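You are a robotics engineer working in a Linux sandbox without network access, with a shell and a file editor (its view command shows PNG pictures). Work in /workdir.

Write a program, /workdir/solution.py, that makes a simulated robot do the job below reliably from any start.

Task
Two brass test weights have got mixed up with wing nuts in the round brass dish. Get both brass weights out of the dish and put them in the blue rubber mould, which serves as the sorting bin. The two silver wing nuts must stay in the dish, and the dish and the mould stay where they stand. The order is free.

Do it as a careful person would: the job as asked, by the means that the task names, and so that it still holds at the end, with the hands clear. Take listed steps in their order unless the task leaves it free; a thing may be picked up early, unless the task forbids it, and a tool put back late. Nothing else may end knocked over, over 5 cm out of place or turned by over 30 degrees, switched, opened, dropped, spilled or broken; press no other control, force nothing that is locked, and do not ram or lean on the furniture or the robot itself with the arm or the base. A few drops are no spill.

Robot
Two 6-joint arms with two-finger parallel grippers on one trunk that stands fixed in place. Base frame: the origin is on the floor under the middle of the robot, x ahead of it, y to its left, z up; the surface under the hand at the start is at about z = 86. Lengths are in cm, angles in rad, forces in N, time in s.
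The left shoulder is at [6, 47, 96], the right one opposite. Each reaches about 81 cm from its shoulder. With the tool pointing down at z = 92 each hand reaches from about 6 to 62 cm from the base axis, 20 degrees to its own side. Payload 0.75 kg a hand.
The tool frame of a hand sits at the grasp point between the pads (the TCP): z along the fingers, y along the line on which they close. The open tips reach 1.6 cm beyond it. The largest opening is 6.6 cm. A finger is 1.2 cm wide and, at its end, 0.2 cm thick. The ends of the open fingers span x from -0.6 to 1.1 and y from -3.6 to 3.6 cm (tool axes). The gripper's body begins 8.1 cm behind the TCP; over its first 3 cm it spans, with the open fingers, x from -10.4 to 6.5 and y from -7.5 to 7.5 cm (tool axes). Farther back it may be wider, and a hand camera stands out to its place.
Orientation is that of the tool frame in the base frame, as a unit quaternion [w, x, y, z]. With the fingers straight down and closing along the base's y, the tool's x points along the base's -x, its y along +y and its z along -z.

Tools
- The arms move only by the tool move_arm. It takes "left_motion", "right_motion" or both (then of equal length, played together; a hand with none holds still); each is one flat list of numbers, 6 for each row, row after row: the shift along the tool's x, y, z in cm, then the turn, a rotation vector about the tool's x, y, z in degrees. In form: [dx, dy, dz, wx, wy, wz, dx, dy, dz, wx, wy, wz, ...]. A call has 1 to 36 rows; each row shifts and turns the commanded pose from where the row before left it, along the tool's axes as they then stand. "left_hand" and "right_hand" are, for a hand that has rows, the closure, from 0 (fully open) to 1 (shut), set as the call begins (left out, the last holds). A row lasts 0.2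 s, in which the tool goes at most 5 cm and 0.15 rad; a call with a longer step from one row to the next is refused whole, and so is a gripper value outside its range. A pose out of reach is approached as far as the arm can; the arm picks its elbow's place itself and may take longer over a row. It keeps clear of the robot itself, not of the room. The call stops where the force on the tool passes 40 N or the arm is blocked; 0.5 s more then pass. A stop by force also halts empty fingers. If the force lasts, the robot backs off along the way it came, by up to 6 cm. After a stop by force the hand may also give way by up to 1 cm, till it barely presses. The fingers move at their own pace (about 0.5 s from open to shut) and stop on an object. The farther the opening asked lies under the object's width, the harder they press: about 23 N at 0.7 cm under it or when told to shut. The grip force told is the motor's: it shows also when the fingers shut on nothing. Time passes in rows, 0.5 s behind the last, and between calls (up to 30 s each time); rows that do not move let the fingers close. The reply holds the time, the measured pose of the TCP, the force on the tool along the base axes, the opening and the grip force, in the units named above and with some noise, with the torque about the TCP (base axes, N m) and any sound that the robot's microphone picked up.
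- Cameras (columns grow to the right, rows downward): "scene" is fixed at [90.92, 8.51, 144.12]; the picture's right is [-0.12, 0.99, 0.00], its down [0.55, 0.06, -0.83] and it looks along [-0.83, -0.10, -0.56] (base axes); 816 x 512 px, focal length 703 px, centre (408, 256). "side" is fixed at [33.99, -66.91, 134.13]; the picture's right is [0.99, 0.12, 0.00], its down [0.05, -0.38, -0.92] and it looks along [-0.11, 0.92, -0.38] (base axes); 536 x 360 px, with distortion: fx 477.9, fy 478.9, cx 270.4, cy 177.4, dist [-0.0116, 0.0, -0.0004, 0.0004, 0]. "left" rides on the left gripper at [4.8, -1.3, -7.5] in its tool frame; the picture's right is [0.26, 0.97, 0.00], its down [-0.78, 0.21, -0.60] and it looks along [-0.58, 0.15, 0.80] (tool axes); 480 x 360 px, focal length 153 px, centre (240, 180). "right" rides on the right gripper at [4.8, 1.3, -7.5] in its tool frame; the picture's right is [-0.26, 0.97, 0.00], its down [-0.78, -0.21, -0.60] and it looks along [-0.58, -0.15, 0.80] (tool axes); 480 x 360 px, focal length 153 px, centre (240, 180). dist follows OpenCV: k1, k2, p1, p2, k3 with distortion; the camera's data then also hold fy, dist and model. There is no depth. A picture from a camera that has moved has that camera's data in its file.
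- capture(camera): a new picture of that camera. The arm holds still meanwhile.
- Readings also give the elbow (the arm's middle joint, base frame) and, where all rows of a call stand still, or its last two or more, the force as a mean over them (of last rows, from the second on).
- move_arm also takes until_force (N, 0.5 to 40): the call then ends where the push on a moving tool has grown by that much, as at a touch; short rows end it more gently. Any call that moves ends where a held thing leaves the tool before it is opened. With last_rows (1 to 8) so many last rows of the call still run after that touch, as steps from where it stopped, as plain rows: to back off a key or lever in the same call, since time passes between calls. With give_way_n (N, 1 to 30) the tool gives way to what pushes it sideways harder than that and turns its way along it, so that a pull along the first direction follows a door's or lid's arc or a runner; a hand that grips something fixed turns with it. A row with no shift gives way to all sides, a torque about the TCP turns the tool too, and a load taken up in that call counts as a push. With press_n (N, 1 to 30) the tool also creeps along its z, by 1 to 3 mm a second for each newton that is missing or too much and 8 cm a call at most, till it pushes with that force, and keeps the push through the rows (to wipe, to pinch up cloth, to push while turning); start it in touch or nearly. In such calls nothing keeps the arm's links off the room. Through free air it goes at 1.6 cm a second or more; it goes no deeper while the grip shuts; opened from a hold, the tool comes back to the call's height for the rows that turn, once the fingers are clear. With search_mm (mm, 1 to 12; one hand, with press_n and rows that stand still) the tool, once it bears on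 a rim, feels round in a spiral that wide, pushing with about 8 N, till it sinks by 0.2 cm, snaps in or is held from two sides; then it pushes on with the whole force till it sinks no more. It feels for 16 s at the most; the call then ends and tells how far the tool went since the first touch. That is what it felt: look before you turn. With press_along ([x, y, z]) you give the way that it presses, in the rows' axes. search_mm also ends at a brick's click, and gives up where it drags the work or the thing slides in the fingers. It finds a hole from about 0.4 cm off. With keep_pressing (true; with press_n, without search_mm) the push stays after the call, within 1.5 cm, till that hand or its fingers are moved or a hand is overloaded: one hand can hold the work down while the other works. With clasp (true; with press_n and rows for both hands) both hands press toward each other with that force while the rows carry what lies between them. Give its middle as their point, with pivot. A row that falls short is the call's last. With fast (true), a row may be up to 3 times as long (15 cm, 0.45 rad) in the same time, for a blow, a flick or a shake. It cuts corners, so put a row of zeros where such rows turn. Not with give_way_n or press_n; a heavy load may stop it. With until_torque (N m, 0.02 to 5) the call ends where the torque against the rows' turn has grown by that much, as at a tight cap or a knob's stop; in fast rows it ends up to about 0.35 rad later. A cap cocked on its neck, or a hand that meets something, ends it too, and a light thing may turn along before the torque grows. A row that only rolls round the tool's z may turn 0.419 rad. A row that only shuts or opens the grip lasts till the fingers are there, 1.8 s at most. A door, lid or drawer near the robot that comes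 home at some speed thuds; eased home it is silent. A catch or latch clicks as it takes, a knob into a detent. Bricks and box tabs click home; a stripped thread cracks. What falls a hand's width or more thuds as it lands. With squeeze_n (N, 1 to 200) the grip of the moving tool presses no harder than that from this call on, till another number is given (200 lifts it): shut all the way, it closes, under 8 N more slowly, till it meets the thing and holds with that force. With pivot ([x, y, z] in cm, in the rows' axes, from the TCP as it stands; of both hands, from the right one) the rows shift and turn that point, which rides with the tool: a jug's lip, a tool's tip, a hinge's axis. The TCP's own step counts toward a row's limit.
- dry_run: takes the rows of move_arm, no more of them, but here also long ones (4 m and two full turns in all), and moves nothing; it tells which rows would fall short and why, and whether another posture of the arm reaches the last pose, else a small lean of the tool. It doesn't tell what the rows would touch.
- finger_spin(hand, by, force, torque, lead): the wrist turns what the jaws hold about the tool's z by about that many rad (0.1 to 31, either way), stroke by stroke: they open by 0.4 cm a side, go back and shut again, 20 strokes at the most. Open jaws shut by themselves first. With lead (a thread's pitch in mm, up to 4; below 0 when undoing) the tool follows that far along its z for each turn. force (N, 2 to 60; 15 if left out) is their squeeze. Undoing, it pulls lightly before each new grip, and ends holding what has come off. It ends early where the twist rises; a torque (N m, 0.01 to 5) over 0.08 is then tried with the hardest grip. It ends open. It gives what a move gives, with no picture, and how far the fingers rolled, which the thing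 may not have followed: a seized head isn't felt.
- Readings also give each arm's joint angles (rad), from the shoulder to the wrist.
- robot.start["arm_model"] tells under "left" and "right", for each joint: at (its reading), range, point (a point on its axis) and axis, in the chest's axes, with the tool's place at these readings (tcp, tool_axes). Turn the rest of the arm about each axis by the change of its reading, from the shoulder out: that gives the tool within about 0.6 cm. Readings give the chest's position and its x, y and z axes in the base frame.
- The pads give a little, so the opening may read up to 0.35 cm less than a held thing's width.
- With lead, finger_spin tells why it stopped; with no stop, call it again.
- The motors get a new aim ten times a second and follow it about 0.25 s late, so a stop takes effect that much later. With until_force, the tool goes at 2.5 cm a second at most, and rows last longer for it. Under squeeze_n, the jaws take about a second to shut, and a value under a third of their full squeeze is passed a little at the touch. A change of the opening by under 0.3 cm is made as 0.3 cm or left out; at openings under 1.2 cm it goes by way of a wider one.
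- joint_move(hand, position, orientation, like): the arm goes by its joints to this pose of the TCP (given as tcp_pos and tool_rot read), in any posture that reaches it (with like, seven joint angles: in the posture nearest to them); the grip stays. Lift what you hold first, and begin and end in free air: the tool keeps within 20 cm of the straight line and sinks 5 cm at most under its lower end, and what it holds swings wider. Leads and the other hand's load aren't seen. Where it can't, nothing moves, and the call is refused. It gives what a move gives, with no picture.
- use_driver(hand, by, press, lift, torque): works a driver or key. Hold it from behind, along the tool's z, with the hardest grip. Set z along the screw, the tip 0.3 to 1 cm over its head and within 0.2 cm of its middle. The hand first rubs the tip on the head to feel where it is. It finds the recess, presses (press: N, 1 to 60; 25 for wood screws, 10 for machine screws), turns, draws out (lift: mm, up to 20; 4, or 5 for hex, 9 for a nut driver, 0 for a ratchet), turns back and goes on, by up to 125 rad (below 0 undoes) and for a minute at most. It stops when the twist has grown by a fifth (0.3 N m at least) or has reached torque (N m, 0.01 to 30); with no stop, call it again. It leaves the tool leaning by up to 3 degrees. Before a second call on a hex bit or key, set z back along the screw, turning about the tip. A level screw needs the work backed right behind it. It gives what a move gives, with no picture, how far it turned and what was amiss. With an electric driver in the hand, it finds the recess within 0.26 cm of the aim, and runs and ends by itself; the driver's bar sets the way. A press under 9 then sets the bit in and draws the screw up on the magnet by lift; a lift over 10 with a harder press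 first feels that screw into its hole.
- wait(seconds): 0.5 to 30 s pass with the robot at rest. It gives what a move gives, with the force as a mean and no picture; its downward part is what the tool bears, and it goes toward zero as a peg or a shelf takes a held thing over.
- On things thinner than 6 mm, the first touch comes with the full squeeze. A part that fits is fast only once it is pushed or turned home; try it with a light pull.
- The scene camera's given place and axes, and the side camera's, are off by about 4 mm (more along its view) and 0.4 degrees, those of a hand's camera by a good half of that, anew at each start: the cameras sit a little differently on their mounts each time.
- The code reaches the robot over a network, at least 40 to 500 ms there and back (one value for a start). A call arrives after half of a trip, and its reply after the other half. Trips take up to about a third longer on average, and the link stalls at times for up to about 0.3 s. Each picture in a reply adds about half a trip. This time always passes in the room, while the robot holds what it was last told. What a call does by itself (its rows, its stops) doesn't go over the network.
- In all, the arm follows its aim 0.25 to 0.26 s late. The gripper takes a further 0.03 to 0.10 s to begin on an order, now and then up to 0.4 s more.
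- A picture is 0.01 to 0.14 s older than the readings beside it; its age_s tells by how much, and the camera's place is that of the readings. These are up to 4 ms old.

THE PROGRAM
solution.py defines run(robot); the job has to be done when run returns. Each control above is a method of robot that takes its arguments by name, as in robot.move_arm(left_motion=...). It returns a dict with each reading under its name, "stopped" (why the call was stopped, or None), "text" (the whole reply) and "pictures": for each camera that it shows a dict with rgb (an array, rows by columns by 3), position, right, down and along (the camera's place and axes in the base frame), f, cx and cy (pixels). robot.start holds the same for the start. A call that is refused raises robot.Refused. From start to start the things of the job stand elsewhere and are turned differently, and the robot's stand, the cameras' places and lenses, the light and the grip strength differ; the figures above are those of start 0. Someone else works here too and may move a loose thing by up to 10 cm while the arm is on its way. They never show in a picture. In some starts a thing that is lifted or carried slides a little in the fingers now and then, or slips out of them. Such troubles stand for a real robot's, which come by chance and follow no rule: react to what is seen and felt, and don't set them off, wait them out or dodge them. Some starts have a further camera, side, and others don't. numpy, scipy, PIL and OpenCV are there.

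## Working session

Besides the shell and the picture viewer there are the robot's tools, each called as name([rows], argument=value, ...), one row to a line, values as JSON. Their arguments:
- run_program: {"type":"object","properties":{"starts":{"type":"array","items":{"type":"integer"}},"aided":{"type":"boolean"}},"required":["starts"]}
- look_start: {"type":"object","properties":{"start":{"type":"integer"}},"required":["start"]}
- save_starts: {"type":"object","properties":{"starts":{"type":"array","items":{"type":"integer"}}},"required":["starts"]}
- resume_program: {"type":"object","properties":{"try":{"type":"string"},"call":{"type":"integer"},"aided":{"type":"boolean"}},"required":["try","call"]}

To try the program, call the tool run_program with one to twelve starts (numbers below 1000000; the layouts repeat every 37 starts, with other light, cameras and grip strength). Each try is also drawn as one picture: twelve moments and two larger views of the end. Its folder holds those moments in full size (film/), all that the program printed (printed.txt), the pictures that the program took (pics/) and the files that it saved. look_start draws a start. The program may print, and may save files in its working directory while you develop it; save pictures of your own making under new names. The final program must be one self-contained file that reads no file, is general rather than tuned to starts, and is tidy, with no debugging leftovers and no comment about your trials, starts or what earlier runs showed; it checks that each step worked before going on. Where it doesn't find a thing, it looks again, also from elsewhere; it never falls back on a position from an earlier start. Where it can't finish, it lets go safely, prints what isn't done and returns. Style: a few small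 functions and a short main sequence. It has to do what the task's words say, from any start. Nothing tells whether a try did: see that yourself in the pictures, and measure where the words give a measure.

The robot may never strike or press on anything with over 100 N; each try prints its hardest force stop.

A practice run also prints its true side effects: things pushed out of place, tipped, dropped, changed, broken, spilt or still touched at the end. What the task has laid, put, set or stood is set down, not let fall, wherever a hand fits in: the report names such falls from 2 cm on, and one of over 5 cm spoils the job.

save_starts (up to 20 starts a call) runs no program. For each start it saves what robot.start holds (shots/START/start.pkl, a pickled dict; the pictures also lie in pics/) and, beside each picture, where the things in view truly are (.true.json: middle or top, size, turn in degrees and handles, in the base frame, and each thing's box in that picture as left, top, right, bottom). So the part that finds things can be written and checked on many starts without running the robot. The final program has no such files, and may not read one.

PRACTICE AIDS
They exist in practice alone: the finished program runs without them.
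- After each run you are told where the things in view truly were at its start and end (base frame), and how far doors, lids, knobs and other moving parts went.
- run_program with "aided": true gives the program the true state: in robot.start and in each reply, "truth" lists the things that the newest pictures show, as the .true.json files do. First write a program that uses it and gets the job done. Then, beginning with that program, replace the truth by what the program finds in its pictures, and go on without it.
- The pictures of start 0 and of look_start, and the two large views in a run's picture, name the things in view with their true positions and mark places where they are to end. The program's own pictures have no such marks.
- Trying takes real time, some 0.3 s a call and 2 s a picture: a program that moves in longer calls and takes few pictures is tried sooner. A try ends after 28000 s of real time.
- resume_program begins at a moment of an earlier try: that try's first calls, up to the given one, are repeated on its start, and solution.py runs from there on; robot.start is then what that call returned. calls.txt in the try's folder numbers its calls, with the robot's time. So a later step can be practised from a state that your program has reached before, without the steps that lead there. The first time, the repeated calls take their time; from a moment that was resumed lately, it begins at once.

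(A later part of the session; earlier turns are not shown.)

run_program(starts=[200,201,202,203,204,205,206,207,208,209,210,211])

```text
start 200: the program ran to its end; ended at 212 s after 114 calls; force stops 0; side effects: none; picture: runs/030_start200/film.png
truly, at the start (base frame, cm): middle test weight middle [57.7, -6.6, 88.0], turned 3.0 degrees; soap mould middle [49.1, 7.8, 88.5], turned 75.0 degrees; large test weight middle [52.9, -10.8, 88.2], turned 3.0 degrees; wing nut middle [52.7, -6.3, 87.2], turned 3.0 degrees; diesel injector middle [47.8, 28.9, 92.5], turned 3.0 degrees; workshop rag middle [49.3, -31.7, 86.1], its own corners [[42.5, -41.4, 86.1], [57.2, -40.0, 86.1], [55.7, -22.4, 86.1], [41.0, -23.8, 86.2]], 100% lying open; brass dish middle [55.3, -8.7, 88.9], turned 3.0 degrees; wing nut middle [58.0, -11.1, 87.2], turned 3.0 degrees; diesel injector middle [47.6, 32.9, 92.5], turned 3.0 degrees; diesel injector middle [47.4, 36.9, 92.5], turned 3.0 degrees; injector rack middle [47.5, 34.9, 88.0], turned 3.0 degrees; diesel injector middle [47.2, 40.9, 92.5], turned 3.0 degrees; vice crank middle [35.4, -55.8, 94.3], turned to 0.0 degrees (shut 0.0, open 360.0); blow booth door middle [70.3, -33.1, 97.7], turned to 0.0 degrees (shut 0.0, open 105.0); bench vice jaw middle [46.8, -55.2, 94.3], slid to 0.0 (shut 0.0, open 5.6)
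truly, at the end (base frame, cm): middle test weight middle [49.8, 9.2, 88.1], turned 66.0 degrees; soap mould middle [49.1, 7.8, 88.5], turned 75.0 degrees; large test weight middle [48.3, 5.2, 88.3], turned 20.0 degrees; diesel injector middle [47.6, 32.9, 92.5], turned 3.0 degrees; diesel injector middle [47.4, 36.9, 92.5], turned 3.0 degrees; vice crank middle [35.4, -55.8, 94.3], turned to 0.0 degrees (shut 0.0, open 360.0); diesel injector middle [47.8, 28.9, 92.5], turned 3.0 degrees; diesel injector middle [47.2, 40.9, 92.5], turned 3.0 degrees; injector rack middle [47.5, 34.9, 88.0], turned 3.0 degrees; workshop rag middle [49.3, -31.7, 86.1], its own corners [[42.5, -41.4, 86.1], [57.2, -40.0, 86.1], [55.7, -22.4, 86.1], [41.0, -23.8, 86.2]], 100% lying open; bench vice jaw middle [46.8, -55.2, 94.3], slid to 0.0 (shut 0.0, open 5.6); rusty pipe nipple middle [45.4, 54.6, 87.3], turned 93.0 degrees; rusty coach bolt middle [44.6, 60.3, 86.9], turned 93.0 degrees; wing nut middle [52.7, -6.3, 87.2], turned 3.0 degrees; brass dish middle [55.3, -8.7, 88.9], turned 3.0 degrees; rusty hinge strap middle [44.8, 66.8, 86.4], turned 93.0 degrees
truly, parts that move: vice crank turns from 0 (shut) to 360 (open) degrees: 0 at the start, 0 to 0 on the way, 0 at the end; blow booth door turns from 0 (shut) to 105 (open) degrees: 0 at the start, 0 to 0 on the way, 0 at the end; bench vice jaw slides from 0 (shut) to 56 (open) mm: 0 at the start, 0 to 0 on the way, 0 at the end; battery charger switch turns from 0 (shut) to 70 (open) degrees: -0 at the start, -0 to -0 on the way, -0 at the end; injector tester pump lever turns from 0 (shut) to 40 (open) degrees: -0 at the start, -0 to -0 on the way, -0 at the end
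Looking again: the small weight is no longer where it was.
The large weight is in the mould.
The small weight is in the mould.

start 201: the program ran to its end; ended at 259 s after 129 calls; force stops 0; side effects: none; picture: runs/030_start201/film.png
truly, at the start (base frame, cm): middle test weight middle [58.7, -5.5, 88.0], turned 2.0 degrees; soap mould middle [47.3, 19.3, 88.5], turned 9.0 degrees; large test weight middle [53.9, -9.8, 88.2], turned 2.0 degrees; diesel injector middle [48.7, 30.1, 92.5], turned 2.0 degrees; diesel injector middle [48.5, 34.1, 92.5], turned 2.0 degrees; wing nut middle [53.7, -5.3, 87.2], turned 2.0 degrees; diesel injector middle [48.3, 38.1, 92.5], turned 2.0 degrees; injector rack middle [48.4, 36.1, 88.0], turned 2.0 degrees; brass dish middle [56.3, -7.6, 88.9], turned 2.0 degrees; workshop rag middle [49.5, -30.6, 86.1], its own corners [[42.7, -40.3, 86.1], [57.4, -39.0, 86.1], [56.1, -21.4, 86.1], [41.4, -22.7, 86.2]], 100% lying open; diesel injector middle [48.2, 42.0, 92.5], turned 2.0 degrees; wing nut middle [58.9, -10.0, 87.2], turned 2.0 degrees
truly, at the end (base frame, cm): middle test weight middle [45.2, 19.7, 88.1], turned -23.0 degrees; soap mould middle [47.3, 19.3, 88.5], turned 9.0 degrees; large test weight middle [49.0, 18.4, 88.3], turned -23.0 degrees; vice crank middle [35.4, -54.6, 94.3], turned to 0.0 degrees (shut 0.0, open 360.0); diesel injector middle [48.5, 34.1, 92.5], turned 2.0 degrees; diesel injector middle [48.3, 38.1, 92.5], turned 2.0 degrees; diesel injector middle [48.7, 30.1, 92.5], turned 2.0 degrees; diesel injector middle [48.2, 42.0, 92.5], turned 2.0 degrees; injector rack middle [48.4, 36.1, 88.0], turned 2.0 degrees; workshop rag middle [49.5, -30.6,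 86.1], its own corners [[42.7, -40.3, 86.1], [57.4, -39.0, 86.1], [56.1, -21.4, 86.1], [41.4, -22.7, 86.2]], 100% lying open; bench vice jaw middle [46.7, -54.1, 94.3], slid to 0.0 (shut 0.0, open 5.6); rusty pipe nipple middle [46.6, 55.8, 87.3], turned 92.0 degrees; rusty coach bolt middle [45.8, 61.5, 86.9], turned 93.0 degrees
truly, parts that move: vice crank turns from 0 (shut) to 360 (open) degrees: 0 at the start, 0 to 0 on the way, 0 at the end; bench vice jaw slides from 0 (shut) to 56 (open) mm: 0 at the start, 0 to 0 on the way, 0 at the end; battery charger switch turns from 0 (shut) to 70 (open) degrees: -0 at the start, -0 to -0 on the way, -0 at the end; blow booth door turns from 0 (shut) to 105 (open) degrees: 0 at the start, 0 to 0 on the way, 0 at the end; injector tester pump lever turns from 0 (shut) to 40 (open) degrees: -0 at the start, -0 to -0 on the way, -0 at the end; pressure pipe union turns from 0 (shut) to 85 (open) degrees: 85 at the start, 85 to 85 on the way, 85 at the end
The large weight is in the mould.
The small weight is in the mould.

start 202: the program ran to its end; ended at 124 s after 75 calls; force stops 0; side effects: none; picture: runs/030_start202/film.png
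truly, at the start (base frame, cm): middle test weight middle [58.8, -15.2, 88.0], turned -2.0 degrees; soap mould middle [49.5, 6.2, 88.5], turned -60.0 degrees; large test weight middle [53.7, -19.0, 88.2], turned -2.0 degrees; diesel injector middle [47.6, 21.2, 92.5], turned -2.0 degrees; diesel injector middle [47.8, 25.2, 92.5], turned -2.0 degrees; wing nut middle [53.9, -14.5, 87.2], turned -2.0 degrees; workshop rag middle [43.5, -39.3, 86.1], its own corners [[35.9, -48.4, 86.1], [50.6, -48.3, 86.1], [50.8, -30.7, 86.1], [36.0, -30.7, 86.2]], 100% lying open; diesel injector middle [48.0, 29.2, 92.5], turned -2.0 degrees; brass dish middle [56.3, -17.1, 88.9], turned -2.0 degrees; injector rack middle [47.9, 27.2, 88.0], turned -2.0 degrees; wing nut middle [58.7, -19.7, 87.2], turned -2.0 degrees; diesel injector middle [48.1, 33.2, 92.5], turned -2.0 degrees; blow booth door middle [64.3, -42.6, 97.7], turned to 0.0 degrees (shut 0.0, open 105.0)
truly, at the end (base frame, cm): middle test weight middle [50.2, 8.6, 88.1], turned 14.0 degrees; soap mould middle [49.5, 6.2, 88.5], turned -60.0 degrees; large test weight middle [50.9, 3.9, 88.3], turned 2.0 degrees; diesel injector middle [48.1, 33.2, 92.5], turned -2.0 degrees; diesel injector middle [48.0, 29.2, 92.5], turned -2.0 degrees; diesel injector middle [47.8, 25.2, 92.5], turned -2.0 degrees; workshop rag middle [43.5, -39.3, 86.1], its own corners [[35.9, -48.4, 86.1], [50.6, -48.3, 86.1], [50.8, -30.7, 86.1], [36.0, -30.7, 86.2]], 100% lying open; diesel injector middle [47.6, 21.2, 92.5], turned -2.0 degrees; vice crank middle [27.5, -62.1, 94.3], turned to 0.0 degrees (shut 0.0, open 360.0); injector rack middle [47.9, 27.2, 88.0], turned -2.0 degrees; rusty pipe nipple middle [47.7, 47.0,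 87.3], turned 88.0 degrees; bench vice jaw middle [38.8, -62.5, 94.3], slid to 0.0 (shut 0.0, open 5.6); rusty coach bolt middle [47.3, 52.8, 86.9], turned 88.0 degrees; wing nut middle [53.9, -14.5, 87.2], turned -2.0 degrees; brass dish middle [56.3, -17.1, 88.9], turned -2.0 degrees; rusty hinge strap middle [48.1, 59.2, 86.4], turned 88.0 degrees
truly, parts that move: blow booth door turns from 0 (shut) to 105 (open) degrees: 0 at the start, 0 to 0 on the way, 0 at the end; vice crank turns from 0 (shut) to 360 (open) degrees: 0 at the start, 0 to 0 on the way, 0 at the end; bench vice jaw slides from 0 (shut) to 56 (open) mm: 0 at the start, 0 to 0 on the way, 0 at the end; battery charger switch turns from 0 (shut) to 70 (open) degrees: -0 at the start, -0 to -0 on the way, -0 at the end; injector tester pump lever turns from 0 (shut) to 40 (open) degrees: -0 at the start, -0 to -0 on the way, -0 at the end; pressure pipe union turns from 0 (shut) to 85 (open) degrees: 85 at the start, 85 to 85 on the way, 85 at the end
The large weight is in the mould.
The small weight is in the mould.

start 203: the program ran to its end; ended at 98 s after 69 calls; force stops 0; side effects: none; picture: runs/030_start203/film.png
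truly, at the start (base frame, cm): middle test weight middle [40.3, -11.4, 88.0], turned -3.0 degrees; soap mould middle [38.3, 1.2, 88.5], turned -30.0 degrees; large test weight middle [35.1, -15.2, 88.2], turned -3.0 degrees; wing nut middle [35.3, -10.7, 87.2], turned -3.0 degrees; brass dish middle [37.7, -13.3, 88.9], turned -3.0 degrees; wing nut middle [40.1, -15.9, 87.2], turned -3.0 degrees; diesel injector middle [45.7, 24.4, 92.5], turned -3.0 degrees; workshop rag middle [41.1, -36.1, 86.1], its own corners [[33.4, -45.1, 86.1], [48.1, -45.2, 86.1], [48.4, -27.5, 86.1], [33.7, -27.5, 86.2]], 100% lying open; diesel injector middle [45.9, 28.4, 92.5], turned -3.0 degrees; diesel injector middle [46.1, 32.4, 92.5], turned -3.0 degrees; injector rack middle [46.0, 30.4, 88.0], turned -3.0 degrees; blow booth door middle [61.8, -39.6, 97.7], turned to 0.0 degrees (shut 0.0, open 105.0); diesel injector middle [46.3, 36.4, 92.5], turned -3.0 degrees; vice crank middle [24.8, -58.7, 94.3], turned to 0.0 degrees (shut 0.0, open 360.0); bench vice jaw middle [36.2, -59.3, 94.3], slid to 0.0 (shut 0.0, open 5.6)
truly, at the end (base frame, cm): middle test weight middle [40.9, 1.2, 88.1], turned 12.0 degrees; soap mould middle [38.3, 1.2, 88.5], turned -30.0 degrees; large test weight middle [36.5, 1.2, 88.3], turned 21.0 degrees; diesel injector middle [46.1, 32.4, 92.5], turned -3.0 degrees; diesel injector middle [46.3, 36.4, 92.5], turned -3.0 degrees; diesel injector middle [45.9, 28.4, 92.5], turned -3.0 degrees; diesel injector middle [45.7, 24.4, 92.5], turned -3.0 degrees; workshop rag middle [41.1, -36.1, 86.1], its own corners [[33.4, -45.1, 86.1], [48.1, -45.2, 86.1], [48.4, -27.5, 86.1], [33.7, -27.5, 86.2]], 100% lying open; vice crank middle [24.8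, -58.7, 94.3], turned to 0.0 degrees (shut 0.0, open 360.0); injector rack middle [46.0, 30.4, 88.0], turned -3.0 degrees; bench vice jaw middle [36.2, -59.3, 94.3], slid to 0.0 (shut 0.0, open 5.6); brass dish middle [37.7, -13.3, 88.9], turned -3.0 degrees; wing nut middle [40.1, -15.9, 87.2], turned -3.0 degrees; wing nut middle [35.3, -10.7, 87.2], turned -3.0 degrees; rusty pipe nipple middle [45.9, 50.2, 87.3], turned 87.0 degrees; rusty coach bolt middle [45.6, 55.9, 86.9], turned 87.0 degrees
truly, parts that move: blow booth door turns from 0 (shut) to 105 (open) degrees: 0 at the start, 0 to 0 on the way, 0 at the end; vice crank turns from 0 (shut) to 360 (open) degrees: 0 at the start, 0 to 0 on the way, 0 at the end; bench vice jaw slides from 0 (shut) to 56 (open) mm: 0 at the start, 0 to 0 on the way, 0 at the end; battery charger switch turns from 0 (shut) to 70 (open) degrees: -0 at the start, -0 to -0 on the way, -0 at the end; injector tester pump lever turns from 0 (shut) to 40 (open) degrees: -0 at the start, -0 to -0 on the way, -0 at the end
The large weight is in the mould.
The small weight is in the mould.

start 204: the program ran to its end; ended at 137 s after 73 calls; force stops 0; side effects: none; picture: runs/030_start204/film.png
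truly, at the start (base frame, cm): middle test weight middle [57.9, -5.4, 88.0], turned -1.0 degrees; soap mould middle [59.0, 6.5, 88.5], turned -164.0 degrees; large test weight middle [52.9, -9.3, 88.2], turned -1.0 degrees; diesel injector middle [51.6, 30.7, 92.5], turned -1.0 degrees; wing nut middle [52.9, -4.8, 87.2], turned -1.0 degrees; brass dish middle [55.4, -7.4, 88.9], turned -1.0 degrees; diesel injector middle [51.7, 34.7, 92.5], turned -1.0 degrees; workshop rag middle [49.1, -30.0, 86.1], its own corners [[41.8, -39.2, 86.1], [56.5, -38.8, 86.1], [56.2, -21.1, 86.1], [41.4, -21.6, 86.2]], 100% lying open; wing nut middle [57.9, -9.9, 87.2], turned -1.0 degrees; diesel injector middle [51.7, 38.7, 92.5], turned -1.0 degrees; injector rack middle [51.7, 36.7, 88.0], turned -1.0 degrees; diesel injector middle [51.8, 42.7, 92.5], turned -1.0 degrees; vice crank middle [33.7, -53.1, 94.3], turned to 0.0 degrees (shut 0.0, open 360.0)
truly, at the end (base frame, cm): middle test weight middle [58.0, 7.5, 88.1], turned 0.0 degrees; soap mould middle [59.0, 6.5, 88.5], turned -164.0 degrees; large test weight middle [56.0, 4.6, 88.3], turned 4.0 degrees; vice crank middle [33.7, -53.1, 94.3], turned to 0.0 degrees (shut 0.0, open 360.0); diesel injector middle [51.7, 34.7, 92.5], turned -1.0 degrees; diesel injector middle [51.6, 30.7, 92.5], turned -1.0 degrees; diesel injector middle [51.7, 38.7, 92.5], turned -1.0 degrees; bench vice jaw middle [45.1, -53.3, 94.3], slid to 0.0 (shut 0.0, open 5.6); diesel injector middle [51.8, 42.7, 92.5], turned -1.0 degrees; workshop rag middle [49.1, -30.0, 86.1], its own corners [[41.8, -39.2, 86.1], [56.5, -38.8, 86.1], [56.2, -21.1, 86.1], [41.4, -21.6, 86.2]], 100% lying open; injector rack middle [51.7, 36.7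, 88.0], turned -1.0 degrees; rusty pipe nipple middle [50.9, 56.5, 87.3], turned 89.0 degrees; rusty coach bolt middle [50.4, 62.2, 86.9], turned 90.0 degrees; brass dish middle [55.4, -7.4, 88.9], turned -1.0 degrees; wing nut middle [52.9, -4.8, 87.2], turned -1.0 degrees
truly, parts that move: vice crank turns from 0 (shut) to 360 (open) degrees: 0 at the start, 0 to 0 on the way, 0 at the end; bench vice jaw slides from 0 (shut) to 56 (open) mm: 0 at the start, 0 to 0 on the way, 0 at the end; battery charger switch turns from 0 (shut) to 70 (open) degrees: -0 at the start, -0 to -0 on the way, -0 at the end; blow booth door turns from 0 (shut) to 105 (open) degrees: 0 at the start, 0 to 0 on the way, 0 at the end; injector tester pump lever turns from 0 (shut) to 40 (open) degrees: -0 at the start, -0 to -0 on the way, -0 at the end; pressure pipe union turns from 0 (shut) to 85 (open) degrees: 85 at the start, 85 to 85 on the way, 85 at the end
The large weight is in the mould.
The small weight is in the mould.

start 205: the program ran to its end; ended at 190 s after 103 calls; force stops 0; side effects: none; picture: runs/030_start205/film.png
truly, at the start (base frame, cm): middle test weight middle [47.8, -5.9, 88.0], turned -3.0 degrees; soap mould middle [47.5, 14.7, 88.5], turned -166.0 degrees; large test weight middle [42.6, -9.7, 88.2], turned -3.0 degrees; wing nut middle [42.8, -5.2, 87.2], turned -3.0 degrees; brass dish middle [45.2, -7.8, 88.9], turned -3.0 degrees; diesel injector middle [47.6, 24.3, 92.5], turned -3.0 degrees; wing nut middle [47.6, -10.4, 87.2], turned -3.0 degrees; diesel injector middle [47.8, 28.3, 92.5], turned -3.0 degrees; diesel injector middle [48.0, 32.3, 92.5], turned -3.0 degrees; injector rack middle [47.9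, 30.3, 88.0], turned -3.0 degrees; diesel injector middle [48.2, 36.3, 92.5], turned -3.0 degrees; workshop rag middle [43.1, -36.2, 86.1], its own corners [[35.4, -45.2, 86.1], [50.2, -45.3, 86.1], [50.4, -27.6, 86.1], [35.7, -27.5, 86.2]], 100% lying open
truly, at the end (base frame, cm): middle test weight middle [48.6, 16.4, 88.1], turned -12.0 degrees; soap mould middle [47.5, 14.7, 88.5], turned -166.0 degrees; large test weight middle [45.8, 13.0, 88.3], turned 45.0 degrees; diesel injector middle [48.0, 32.3, 92.5], turned -3.0 degrees; diesel injector middle [47.8, 28.3, 92.5], turned -3.0 degrees; diesel injector middle [48.2, 36.3, 92.5], turned -3.0 degrees; diesel injector middle [47.6, 24.3, 92.5], turned -3.0 degrees; workshop rag middle [43.1, -36.2, 86.1], its own corners [[35.4, -45.2, 86.1], [50.2, -45.3, 86.1], [50.4, -27.6, 86.1], [35.7, -27.5, 86.2]], 100% lying open; vice crank middle [26.9, -58.8, 94.3], turned to 0.0 degrees (shut 0.0, open 360.0); injector rack middle [47.9, 30.3, 88.0], turned -3.0 degrees; bench vice jaw middle [38.3, -59.4, 94.3], slid to 0.0 (shut 0.0, open 5.6); rusty pipe nipple middle [47.8, 50.1, 87.3], turned 87.0 degrees; rusty coach bolt middle [47.5, 55.9, 86.9], turned 88.0 degrees; brass dish middle [45.2, -7.8, 88.9], turned -3.0 degrees; wing nut middle [47.6, -10.4, 87.2], turned -3.0 degrees; wing nut middle [42.8, -5.2, 87.2], turned -3.0 degrees
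truly, parts that move: vice crank turns from 0 (shut) to 360 (open) degrees: 0 at the start, 0 to 0 on the way, 0 at the end; bench vice jaw slides from 0 (shut) to 56 (open) mm: 0 at the start, 0 to 0 on the way, 0 at the end; battery charger switch turns from 0 (shut) to 70 (open) degrees: -0 at the start, -0 to -0 on the way, -0 at the end; blow booth door turns from 0 (shut) to 105 (open) degrees: 0 at the start, 0 to 0 on the way, 0 at the end; injector tester pump lever turns from 0 (shut) to 40 (open) degrees: -0 at the start, -0 to -0 on the way, -0 at the end; pressure pipe union turns from 0 (shut) to 85 (open) degrees: 85 at the start, 85 to 85 on the way, 85 at the end
The large weight is in the mould.
The small weight is in the mould.

start 206: the program ran to its end; ended at 116 s after 70 calls; force stops 0; side effects: none; picture: runs/030_start206/film.png
truly, at the start (base frame, cm): middle test weight middle [39.4, -8.3, 88.0], turned 1.0 degrees; soap mould middle [40.6, 3.0, 88.5], turned -180.0 degrees; large test weight middle [34.5, -12.4, 88.2], turned 1.0 degrees; brass dish middle [36.9, -10.4, 88.9], turned 1.0 degrees; wing nut middle [39.5, -12.8, 87.2], turned 1.0 degrees; wing nut middle [34.3, -7.9, 87.2], turned 1.0 degrees; workshop rag middle [43.3, -32.9, 86.1], its own corners [[36.3, -42.4, 86.1], [51.0, -41.4, 86.1], [50.1, -23.8, 86.1], [35.4, -24.8, 86.2]], 100% lying open; diesel injector middle [43.7, 27.8, 92.5], turned 1.0 degrees; diesel injector middle [43.6, 31.8, 92.5], turned 1.0 degrees; diesel injector middle [43.5, 35.8, 92.5], turned 1.0 degrees; injector rack middle [43.6, 33.8, 88.0], turned 1.0 degrees; blow booth door middle [64.3, -34.9, 97.7], turned to 0.0 degrees (shut 0.0, open 105.0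); diesel injector middle [43.5, 39.8, 92.5], turned 1.0 degrees; vice crank middle [28.7, -56.6, 94.3], turned to 0.0 degrees (shut 0.0, open 360.0); bench vice jaw middle [40.1, -56.3, 94.3], slid to 0.0 (shut 0.0, open 5.6); battery charger switch middle [69.5, -9.6, 90.5], turned to -0.0 degrees (shut 0.0, open 70.0)
truly, at the end (base frame, cm): middle test weight middle [43.0, 4.3, 88.1], turned 37.0 degrees; soap mould middle [40.6, 3.0, 88.5], turned -180.0 degrees; large test weight middle [38.7, 2.4, 88.3], turned 52.0 degrees; diesel injector middle [43.6, 31.8, 92.5], turned 1.0 degrees; diesel injector middle [43.5, 35.8, 92.5], turned 1.0 degrees; diesel injector middle [43.7, 27.8, 92.5], turned 1.0 degrees; diesel injector middle [43.5, 39.8, 92.5], turned 1.0 degrees; vice crank middle [28.7, -56.6, 94.3], turned to 0.0 degrees (shut 0.0, open 360.0); injector rack middle [43.6, 33.8, 88.0], turned 1.0 degrees; workshop rag middle [43.3, -32.9, 86.1], its own corners [[36.3, -42.4, 86.1], [51.0, -41.4, 86.1], [50.1, -23.8, 86.1], [35.4, -24.8, 86.2]], 100% lying open; bench vice jaw middle [40.1, -56.3, 94.3], slid to 0.0 (shut 0.0, open 5.6); wing nut middle [39.5, -12.8, 87.2], turned 1.0 degrees; brass dish middle [36.9, -10.4, 88.9], turned 1.0 degrees; wing nut middle [34.3, -7.9, 87.2], turned 1.0 degrees; rusty pipe nipple middle [42.1, 53.6, 87.3], turned 91.0 degrees; rusty coach bolt middle [41.4, 59.3, 86.9], turned 91.0 degrees
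truly, parts that move: blow booth door turns from 0 (shut) to 105 (open) degrees: 0 at the start, 0 to 0 on the way, 0 at the end; vice crank turns from 0 (shut) to 360 (open) degrees: 0 at the start, 0 to 0 on the way, 0 at the end; bench vice jaw slides from 0 (shut) to 56 (open) mm: 0 at the start, 0 to 0 on the way, 0 at the end; battery charger switch turns from 0 (shut) to 70 (open) degrees: -0 at the start, -0 to -0 on the way, -0 at the end; injector tester pump lever turns from 0 (shut) to 40 (open) degrees: -0 at the start, -0 to -0 on the way, -0 at the end
The large weight is in the mould.
The small weight is in the mould.

start 207: the program ran to its end; ended at 111 s after 69 calls; force stops 0; side effects: none; picture: runs/030_start207/film.png
truly, at the start (base frame, cm): middle test weight middle [50.2, -23.6, 88.0], turned -2.0 degrees; soap mould middle [45.9, -8.3, 88.5], turned 91.0 degrees; large test weight middle [45.0, -27.4, 88.2], turned -2.0 degrees; diesel injector middle [42.9, 12.7, 92.5], turned -2.0 degrees; diesel injector middle [43.1, 16.7, 92.5], turned -2.0 degrees; diesel injector middle [43.2, 20.7, 92.5], turned -2.0 degrees; injector rack middle [43.1, 18.7, 88.0], turned -2.0 degrees; diesel injector middle [43.4, 24.7, 92.5], turned -2.0 degrees; wing nut middle [45.2, -22.9, 87.2], turned -2.0 degrees; brass dish middle [47.6, -25.5, 88.9], turned -2.0 degrees; workshop rag middle [38.6, -47.8, 86.1], its own corners [[31.0, -56.9, 86.1], [45.7, -56.9, 86.1], [45.9, -39.2, 86.1], [31.2, -39.2, 86.2]], 100% lying open; wing nut middle [50.0, -28.1, 87.2], turned -2.0 degrees; injector tester pump lever middle [69.0, 9.6, 109.9], turned to -0.0 degrees (shut 0.0, open 40.0); blow booth door middle [59.4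, -51.2, 97.7], turned to 0.0 degrees (shut 0.0, open 105.0)
truly, at the end (base frame, cm): middle test weight middle [47.2, -6.2, 88.1], turned -29.0 degrees; soap mould middle [45.9, -8.3, 88.5], turned 91.0 degrees; large test weight middle [44.8, -9.8, 88.3], turned -34.0 degrees; diesel injector middle [43.4, 24.7, 92.5], turned -2.0 degrees; diesel injector middle [43.2, 20.7, 92.5], turned -2.0 degrees; rusty pipe nipple middle [43.0, 38.5, 87.3], turned 88.0 degrees; diesel injector middle [43.1, 16.7, 92.5], turned -2.0 degrees; rusty coach bolt middle [42.6, 44.2, 86.9], turned 88.0 degrees; workshop rag middle [38.6, -47.8, 86.1], its own corners [[31.0, -56.9, 86.1], [45.7, -56.9, 86.1], [45.9, -39.2, 86.1], [31.2, -39.2, 86.2]], 100% lying open; diesel injector middle [42.9, 12.7, 92.5], turned -2.0 degrees; injector rack middle [43.1, 18.7, 88.0], turned -2.0 degrees; brass dish middle [47.6, -25.5, 88.9], turned -2.0 degrees; wing nut middle [50.0, -28.1, 87.2], turned -2.0 degrees; rusty hinge strap middle [43.5, 50.7, 86.4], turned 88.0 degrees; vice crank middle [22.5, -70.5, 94.3], turned to 0.0 degrees (shut 0.0, open 360.0); blow booth door middle [59.4, -51.2, 97.7], turned to 0.0 degrees (shut 0.0, open 105.0)
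truly, parts that move: injector tester pump lever turns from 0 (shut) to 40 (open) degrees: -0 at the start, -0 to -0 on the way, -0 at the end; blow booth door turns from 0 (shut) to 105 (open) degrees: 0 at the start, 0 to 0 on the way, 0 at the end; vice crank turns from 0 (shut) to 360 (open) degrees: 0 at the start, 0 to 0 on the way, 0 at the end; battery charger switch turns from 0 (shut) to 70 (open) degrees: -0 at the start, -0 to -0 on the way, -0 at the end; pressure pipe union turns from 0 (shut) to 85 (open) degrees: 85 at the start, 85 to 85 on the way, 85 at the end
The large weight is in the mould.
The small weight is in the mould.

start 208: the program ran to its end; ended at 104 s after 75 calls; force stops 0; side effects: none; picture: runs/030_start208/film.png
truly, at the start (base frame, cm): middle test weight middle [41.8, -14.1, 88.0], turned -7.0 degrees; soap mould middle [48.5, -0.4, 88.5], turned 107.0 degrees; large test weight middle [36.4, -17.5, 88.2], turned -7.0 degrees; workshop rag middle [38.7, -38.6, 86.1], its own corners [[30.4, -47.0, 86.1], [45.1, -48.2, 86.1], [46.7, -30.5, 86.1], [32.0, -29.4, 86.2]], 100% lying open; blow booth door middle [59.2, -43.6, 97.7], turned to 0.0 degrees (shut 0.0, open 105.0); wing nut middle [41.3, -18.6, 87.2], turned -7.0 degrees; brass dish middle [39.1, -15.8, 88.9], turned -7.0 degrees; wing nut middle [36.9, -13.0, 87.2], turned -7.0 degrees; diesel injector middle [47.6, 21.4, 92.5], turned -7.0 degrees; bench vice jaw middle [32.2, -61.3, 94.3], slid to 0.0 (shut 0.0, open 5.6); diesel injector middle [48.1, 25.4, 92.5], turned -7.0 degrees; vice crank middle [20.9, -60.0, 94.3], turned to 0.0 degrees (shut 0.0, open 360.0); battery charger switch middle [67.9, -19.2, 90.5], turned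 to -0.0 degrees (shut 0.0, open 70.0); blow booth air valve middle [70.8, -52.3, 115.4], turned to 0.0 degrees (shut 0.0, open 90.0); diesel injector middle [48.6, 29.4, 92.5], turned -7.0 degrees; injector rack middle [48.3, 27.4, 88.0], turned -7.0 degrees
truly, at the end (base frame, cm): middle test weight middle [49.0, 2.9, 88.1], turned 11.0 degrees; soap mould middle [48.5, -0.4, 88.5], turned 107.0 degrees; large test weight middle [48.8, -1.9, 88.3], turned -22.0 degrees; workshop rag middle [38.7, -38.6, 86.1], its own corners [[30.4, -47.0, 86.1], [45.1, -48.2, 86.1], [46.7, -30.5, 86.1], [32.0, -29.4, 86.2]], 100% lying open; diesel injector middle [48.6, 29.4, 92.5], turned -7.0 degrees; diesel injector middle [49.0, 33.3, 92.5], turned -7.0 degrees; diesel injector middle [48.1, 25.4, 92.5], turned -7.0 degrees; vice crank middle [20.9, -60.0, 94.3], turned to 0.0 degrees (shut 0.0, open 360.0); brass dish middle [39.1, -15.8, 88.9], turned -7.0 degrees; wing nut middle [41.3, -18.6, 87.2], turned -7.0 degrees; diesel injector middle [47.6, 21.4, 92.5], turned -7.0 degrees; wing nut middle [36.9, -13.0, 87.2], turned -7.0 degrees; bench vice jaw middle [32.2, -61.3, 94.3], slid to 0.0 (shut 0.0, open 5.6); injector rack middle [48.3, 27.4, 88.0], turned -7.0 degrees; rusty pipe nipple middle [49.7, 47.2, 87.3], turned 83.0 degrees; blow booth door middle [59.2, -43.6, 97.7], turned to 0.0 degrees (shut 0.0, open 105.0)
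truly, parts that move: blow booth door turns from 0 (shut) to 105 (open) degrees: 0 at the start, 0 to 0 on the way, 0 at the end; bench vice jaw slides from 0 (shut) to 56 (open) mm: 0 at the start, 0 to 0 on the way, 0 at the end; vice crank turns from 0 (shut) to 360 (open) degrees: 0 at the start, 0 to 0 on the way, 0 at the end; battery charger switch turns from 0 (shut) to 70 (open) degrees: -0 at the start, -0 to -0 on the way, -0 at the end; blow booth air valve turns from 0 (shut) to 90 (open) degrees: 0 at the start, 0 to 0 on the way, 0 at the end; injector tester pump lever turns from 0 (shut) to 40 (open) degrees: -0 at the start, -0 to -0 on the way, -0 at the end; pressure pipe union turns from 0 (shut) to 85 (open) degrees: 85 at the start, 85 to 85 on the way, 85 at the end
The large weight is in the mould.
The small weight is in the mould.

start 209: the program ran to its end; ended at 108 s after 71 calls; force stops 0; side effects: none; picture: runs/030_start209/film.png
truly, at the start (base frame, cm): middle test weight middle [46.3, 8.0, 88.0], turned 6.0 degrees; soap mould middle [48.1, 22.1, 88.5], turned 176.0 degrees; large test weight middle [41.7, 3.5, 88.2], turned 6.0 degrees; diesel injector middle [42.2, 33.3, 92.5], turned 6.0 degrees; diesel injector middle [41.8, 37.3, 92.5], turned 6.0 degrees; diesel injector middle [41.4, 41.2, 92.5], turned 6.0 degrees; wing nut middle [41.3, 8.0, 87.2], turned 6.0 degrees; brass dish middle [44.0, 5.7, 88.9], turned 6.0 degrees; diesel injector middle [41.0, 45.2, 92.5], turned 6.0 degrees; injector rack middle [41.6, 39.3, 88.0], turned 6.0 degrees; wing nut middle [46.7, 3.5, 87.2], turned 6.0 degrees; injector tester pump lever middle [68.5, 33.9, 109.9], turned to -0.0 degrees (shut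 0.0, open 40.0); workshop rag middle [46.6, -27.2, 86.1], its own corners [[40.3, -37.3, 86.1], [54.9, -35.2, 86.1], [52.6, -17.7, 86.1], [38.0, -19.8, 86.2]], 100% lying open; rusty pipe nipple middle [38.6, 58.8, 87.3], turned 96.0 degrees; pressure pipe union middle [73.1, 39.9, 108.0], turned to 85.0 degrees (shut 0.0, open 85.0)
truly, at the end (base frame, cm): middle test weight middle [49.8, 20.9, 88.1], turned -103.0 degrees; soap mould middle [48.1, 22.1, 88.5], turned 176.0 degrees; large test weight middle [46.0, 23.4, 88.3], turned -123.0 degrees; diesel injector middle [42.2, 33.3, 92.5], turned 6.0 degrees; diesel injector middle [41.8, 37.3, 92.5], turned 6.0 degrees; diesel injector middle [41.4, 41.2, 92.5], turned 6.0 degrees; vice crank middle [33.8, -52.0, 94.3], turned to 0.0 degrees (shut 0.0, open 360.0); diesel injector middle [41.0, 45.2, 92.5], turned 6.0 degrees; injector rack middle [41.6, 39.3, 88.0], turned 6.0 degrees; bench vice jaw middle [45.2, -50.9, 94.3], slid to 0.0 (shut 0.0, open 5.6); workshop rag middle [46.6, -27.2, 86.1], its own corners [[40.3, -37.3, 86.1], [54.9, -35.2, 86.1], [52.6, -17.7, 86.1], [38.0, -19.8, 86.2]], 100% lying open; rusty pipe nipple middle [38.6, 58.8, 87.3], turned 96.0 degrees; wing nut middle [41.3, 8.0, 87.2], turned 6.0 degrees; brass dish middle [44.0, 5.7, 88.9], turned 6.0 degrees; rusty coach bolt middle [37.5, 64.5, 86.9], turned 96.0 degrees; wing nut middle [46.8, 3.5, 87.2], turned 6.0 degrees
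truly, parts that move: injector tester pump lever turns from 0 (shut) to 40 (open) degrees: -0 at the start, -0 to -0 on the way, -0 at the end; pressure pipe union turns from 0 (shut) to 85 (open) degrees: 85 at the start, 85 to 85 on the way, 85 at the end; vice crank turns from 0 (shut) to 360 (open) degrees: 0 at the start, 0 to 0 on the way, 0 at the end; bench vice jaw slides from 0 (shut) to 56 (open) mm: 0 at the start, 0 to 0 on the way, 0 at the end; battery charger switch turns from 0 (shut) to 70 (open) degrees: -0 at the start, -0 to -0 on the way, -0 at the end; blow booth door turns from 0 (shut) to 105 (open) degrees: 0 at the start, 0 to 0 on the way, 0 at the end
The large weight is in the mould.
The small weight is in the mould.

start 210: the program ran to its end; ended at 112 s after 72 calls; force stops 0; side effects: none; picture: runs/030_start210/film.png
truly, at the start (base frame, cm): middle test weight middle [47.3, 3.5, 88.0], turned 2.0 degrees; soap mould middle [47.1, 18.2, 88.5], turned 145.0 degrees; large test weight middle [42.5, -0.7, 88.2], turned 2.0 degrees; diesel injector middle [44.8, 29.2, 92.5], turned 2.0 degrees; diesel injector middle [44.7, 33.2, 92.5], turned 2.0 degrees; diesel injector middle [44.5, 37.2, 92.5], turned 2.0 degrees; diesel injector middle [44.3, 41.2, 92.5], turned 2.0 degrees; injector rack middle [44.6, 35.2, 88.0], turned 2.0 degrees; wing nut middle [42.3, 3.8, 87.2], turned 2.0 degrees; brass dish middle [44.9, 1.4, 88.9], turned 2.0 degrees; wing nut middle [47.5, -1.0, 87.2], turned 2.0 degrees; injector tester pump lever middle [71.1, 28.2, 109.9], turned to -0.0 degrees (shut 0.0, open 40.0); rusty pipe nipple middle [42.8, 54.9, 87.3], turned 92.0 degrees; workshop rag middle [45.4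, -31.5, 86.1], its own corners [[38.6, -41.1, 86.1], [53.3, -39.9, 86.1], [52.0, -22.3, 86.1], [37.3, -23.5, 86.2]], 100% lying open; rusty coach bolt middle [42.0, 60.6, 86.9], turned 92.0 degrees; pressure pipe union middle [76.0, 33.9, 108.0], turned to 85.0 degrees (shut 0.0, open 85.0)
truly, at the end (base frame, cm): middle test weight middle [45.7, 20.0, 88.1], turned -134.0 degrees; soap mould middle [47.1, 18.2, 88.5], turned 145.0 degrees; large test weight middle [48.0, 16.4, 88.3], turned 12.0 degrees; diesel injector middle [44.7, 33.2, 92.5], turned 2.0 degrees; diesel injector middle [44.5, 37.2, 92.5], turned 2.0 degrees; diesel injector middle [44.8, 29.2, 92.5], turned 2.0 degrees; diesel injector middle [44.3, 41.2, 92.5], turned 2.0 degrees; vice crank middle [31.2, -55.4, 94.3], turned to 0.0 degrees (shut 0.0, open 360.0); injector rack middle [44.6, 35.2, 88.0], turned 2.0 degrees; workshop rag middle [45.4, -31.5, 86.1], its own corners [[38.6, -41.1, 86.1], [53.3, -39.9, 86.1], [52.0, -22.3, 86.1], [37.3, -23.5, 86.2]], 100% lying open; bench vice jaw middle [42.6, -55.0, 94.3], slid to 0.0 (shut 0.0, open 5.6); rusty pipe nipple middle [42.8, 54.9, 87.3], turned 92.0 degrees; rusty coach bolt middle [42.0, 60.6, 86.9], turned 92.0 degrees; wing nut middle [42.3, 3.8, 87.2], turned 2.0 degrees; brass dish middle [44.9, 1.4, 88.9], turned 2.0 degrees; blow booth door middle [66.4, -33.2, 97.7], turned to 0.0 degrees (shut 0.0, open 105.0)
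truly, parts that move: injector tester pump lever turns from 0 (shut) to 40 (open) degrees: -0 at the start, -0 to -0 on the way, -0 at the end; pressure pipe union turns from 0 (shut) to 85 (open) degrees: 85 at the start, 85 to 85 on the way, 85 at the end; vice crank turns from 0 (shut) to 360 (open) degrees: 0 at the start, 0 to 0 on the way, 0 at the end; bench vice jaw slides from 0 (shut) to 56 (open) mm: 0 at the start, 0 to 0 on the way, 0 at the end; blow booth door turns from 0 (shut) to 105 (open) degrees: 0 at the start, 0 to 0 on the way, 0 at the end; battery charger switch turns from 0 (shut) to 70 (open) degrees: -0 at the start, -0 to -0 on the way, -0 at the end
The large weight is in the mould.
The small weight is in the mould.

start 211: the program ran to its end; ended at 116 s after 75 calls; force stops 0; side effects: none; picture: runs/030_start211/film.png
truly, at the start (base frame, cm): middle test weight middle [42.0, -1.6, 88.0], turned 4.0 degrees; soap mould middle [33.7, 11.2, 88.5], turned -169.0 degrees; large test weight middle [37.2, -5.9, 88.2], turned 4.0 degrees; diesel injector middle [38.9, 23.6, 92.5], turned 4.0 degrees; diesel injector middle [38.6, 27.6, 92.5], turned 4.0 degrees; diesel injector middle [38.4, 31.6, 92.5], turned 4.0 degrees; diesel injector middle [38.2, 35.6, 92.5], turned 4.0 degrees; injector rack middle [38.5, 29.6, 88.0], turned 4.0 degrees; brass dish middle [39.6, -3.7, 88.9], turned 4.0 degrees; wing nut middle [36.9, -1.4, 87.2], turned 4.0 degrees; wing nut middle [42.2, -6.1, 87.2], turned 4.0 degrees; injector tester pump lever middle [65.2, 23.2, 109.9], turned to -0.0 degrees (shut 0.0, open 40.0); workshop rag middle [40.9, -37.1, 86.1], its own corners [[34.2, -46.8, 86.1], [48.9,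 -45.3, 86.1], [47.2, -27.7, 86.1], [32.6, -29.2, 86.2]], 100% lying open; rusty pipe nipple middle [36.3, 49.3, 87.3], turned 94.0 degrees; pressure pipe union middle [70.0, 29.0, 108.0], turned to 85.0 degrees (shut 0.0, open 85.0)
truly, at the end (base frame, cm): middle test weight middle [32.0, 12.7, 88.1], turned 71.0 degrees; soap mould middle [33.7, 11.2, 88.5], turned -169.0 degrees; large test weight middle [35.5, 10.5, 88.3], turned 48.0 degrees; diesel injector middle [38.4, 31.6, 92.5], turned 4.0 degrees; diesel injector middle [38.2, 35.6, 92.5], turned 4.0 degrees; diesel injector middle [38.6, 27.6, 92.5], turned 4.0 degrees; diesel injector middle [38.9, 23.6, 92.5], turned 4.0 degrees; injector rack middle [38.5, 29.6, 88.0], turned 4.0 degrees; workshop rag middle [40.9, -37.1, 86.1], its own corners [[34.2, -46.8, 86.1], [48.9, -45.3, 86.1], [47.2, -27.7, 86.1], [32.6, -29.2, 86.2]], 100% lying open; rusty pipe nipple middle [36.3, 49.3, 87.3], turned 94.0 degrees; vice crank middle [27.2, -61.3, 94.3], turned to 0.0 degrees (shut 0.0, open 360.0); rusty coach bolt middle [35.4, 54.9, 86.9], turned 94.0 degrees; bench vice jaw middle [38.6, -60.6, 94.3], slid to 0.0 (shut 0.0, open 5.6); rusty hinge strap middle [35.5, 61.5, 86.4], turned 94.0 degrees; wing nut middle [42.2, -6.1, 87.2], turned 4.0 degrees; brass dish middle [39.6, -3.7, 88.9], turned 4.0 degrees
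truly, parts that move: injector tester pump lever turns from 0 (shut) to 40 (open) degrees: -0 at the start, -0 to -0 on the way, -0 at the end; pressure pipe union turns from 0 (shut) to 85 (open) degrees: 85 at the start, 85 to 85 on the way, 85 at the end; vice crank turns from 0 (shut) to 360 (open) degrees: 0 at the start, 0 to 0 on the way, 0 at the end; bench vice jaw slides from 0 (shut) to 56 (open) mm: 0 at the start, 0 to 0 on the way, 0 at the end; battery charger switch turns from 0 (shut) to 70 (open) degrees: -0 at the start, -0 to -0 on the way, -0 at the end; blow booth door turns from 0 (shut) to 105 (open) degrees: 0 at the start, 0 to 0 on the way, 0 at the end
The large weight is in the mould.
The small weight is in the mould.
```

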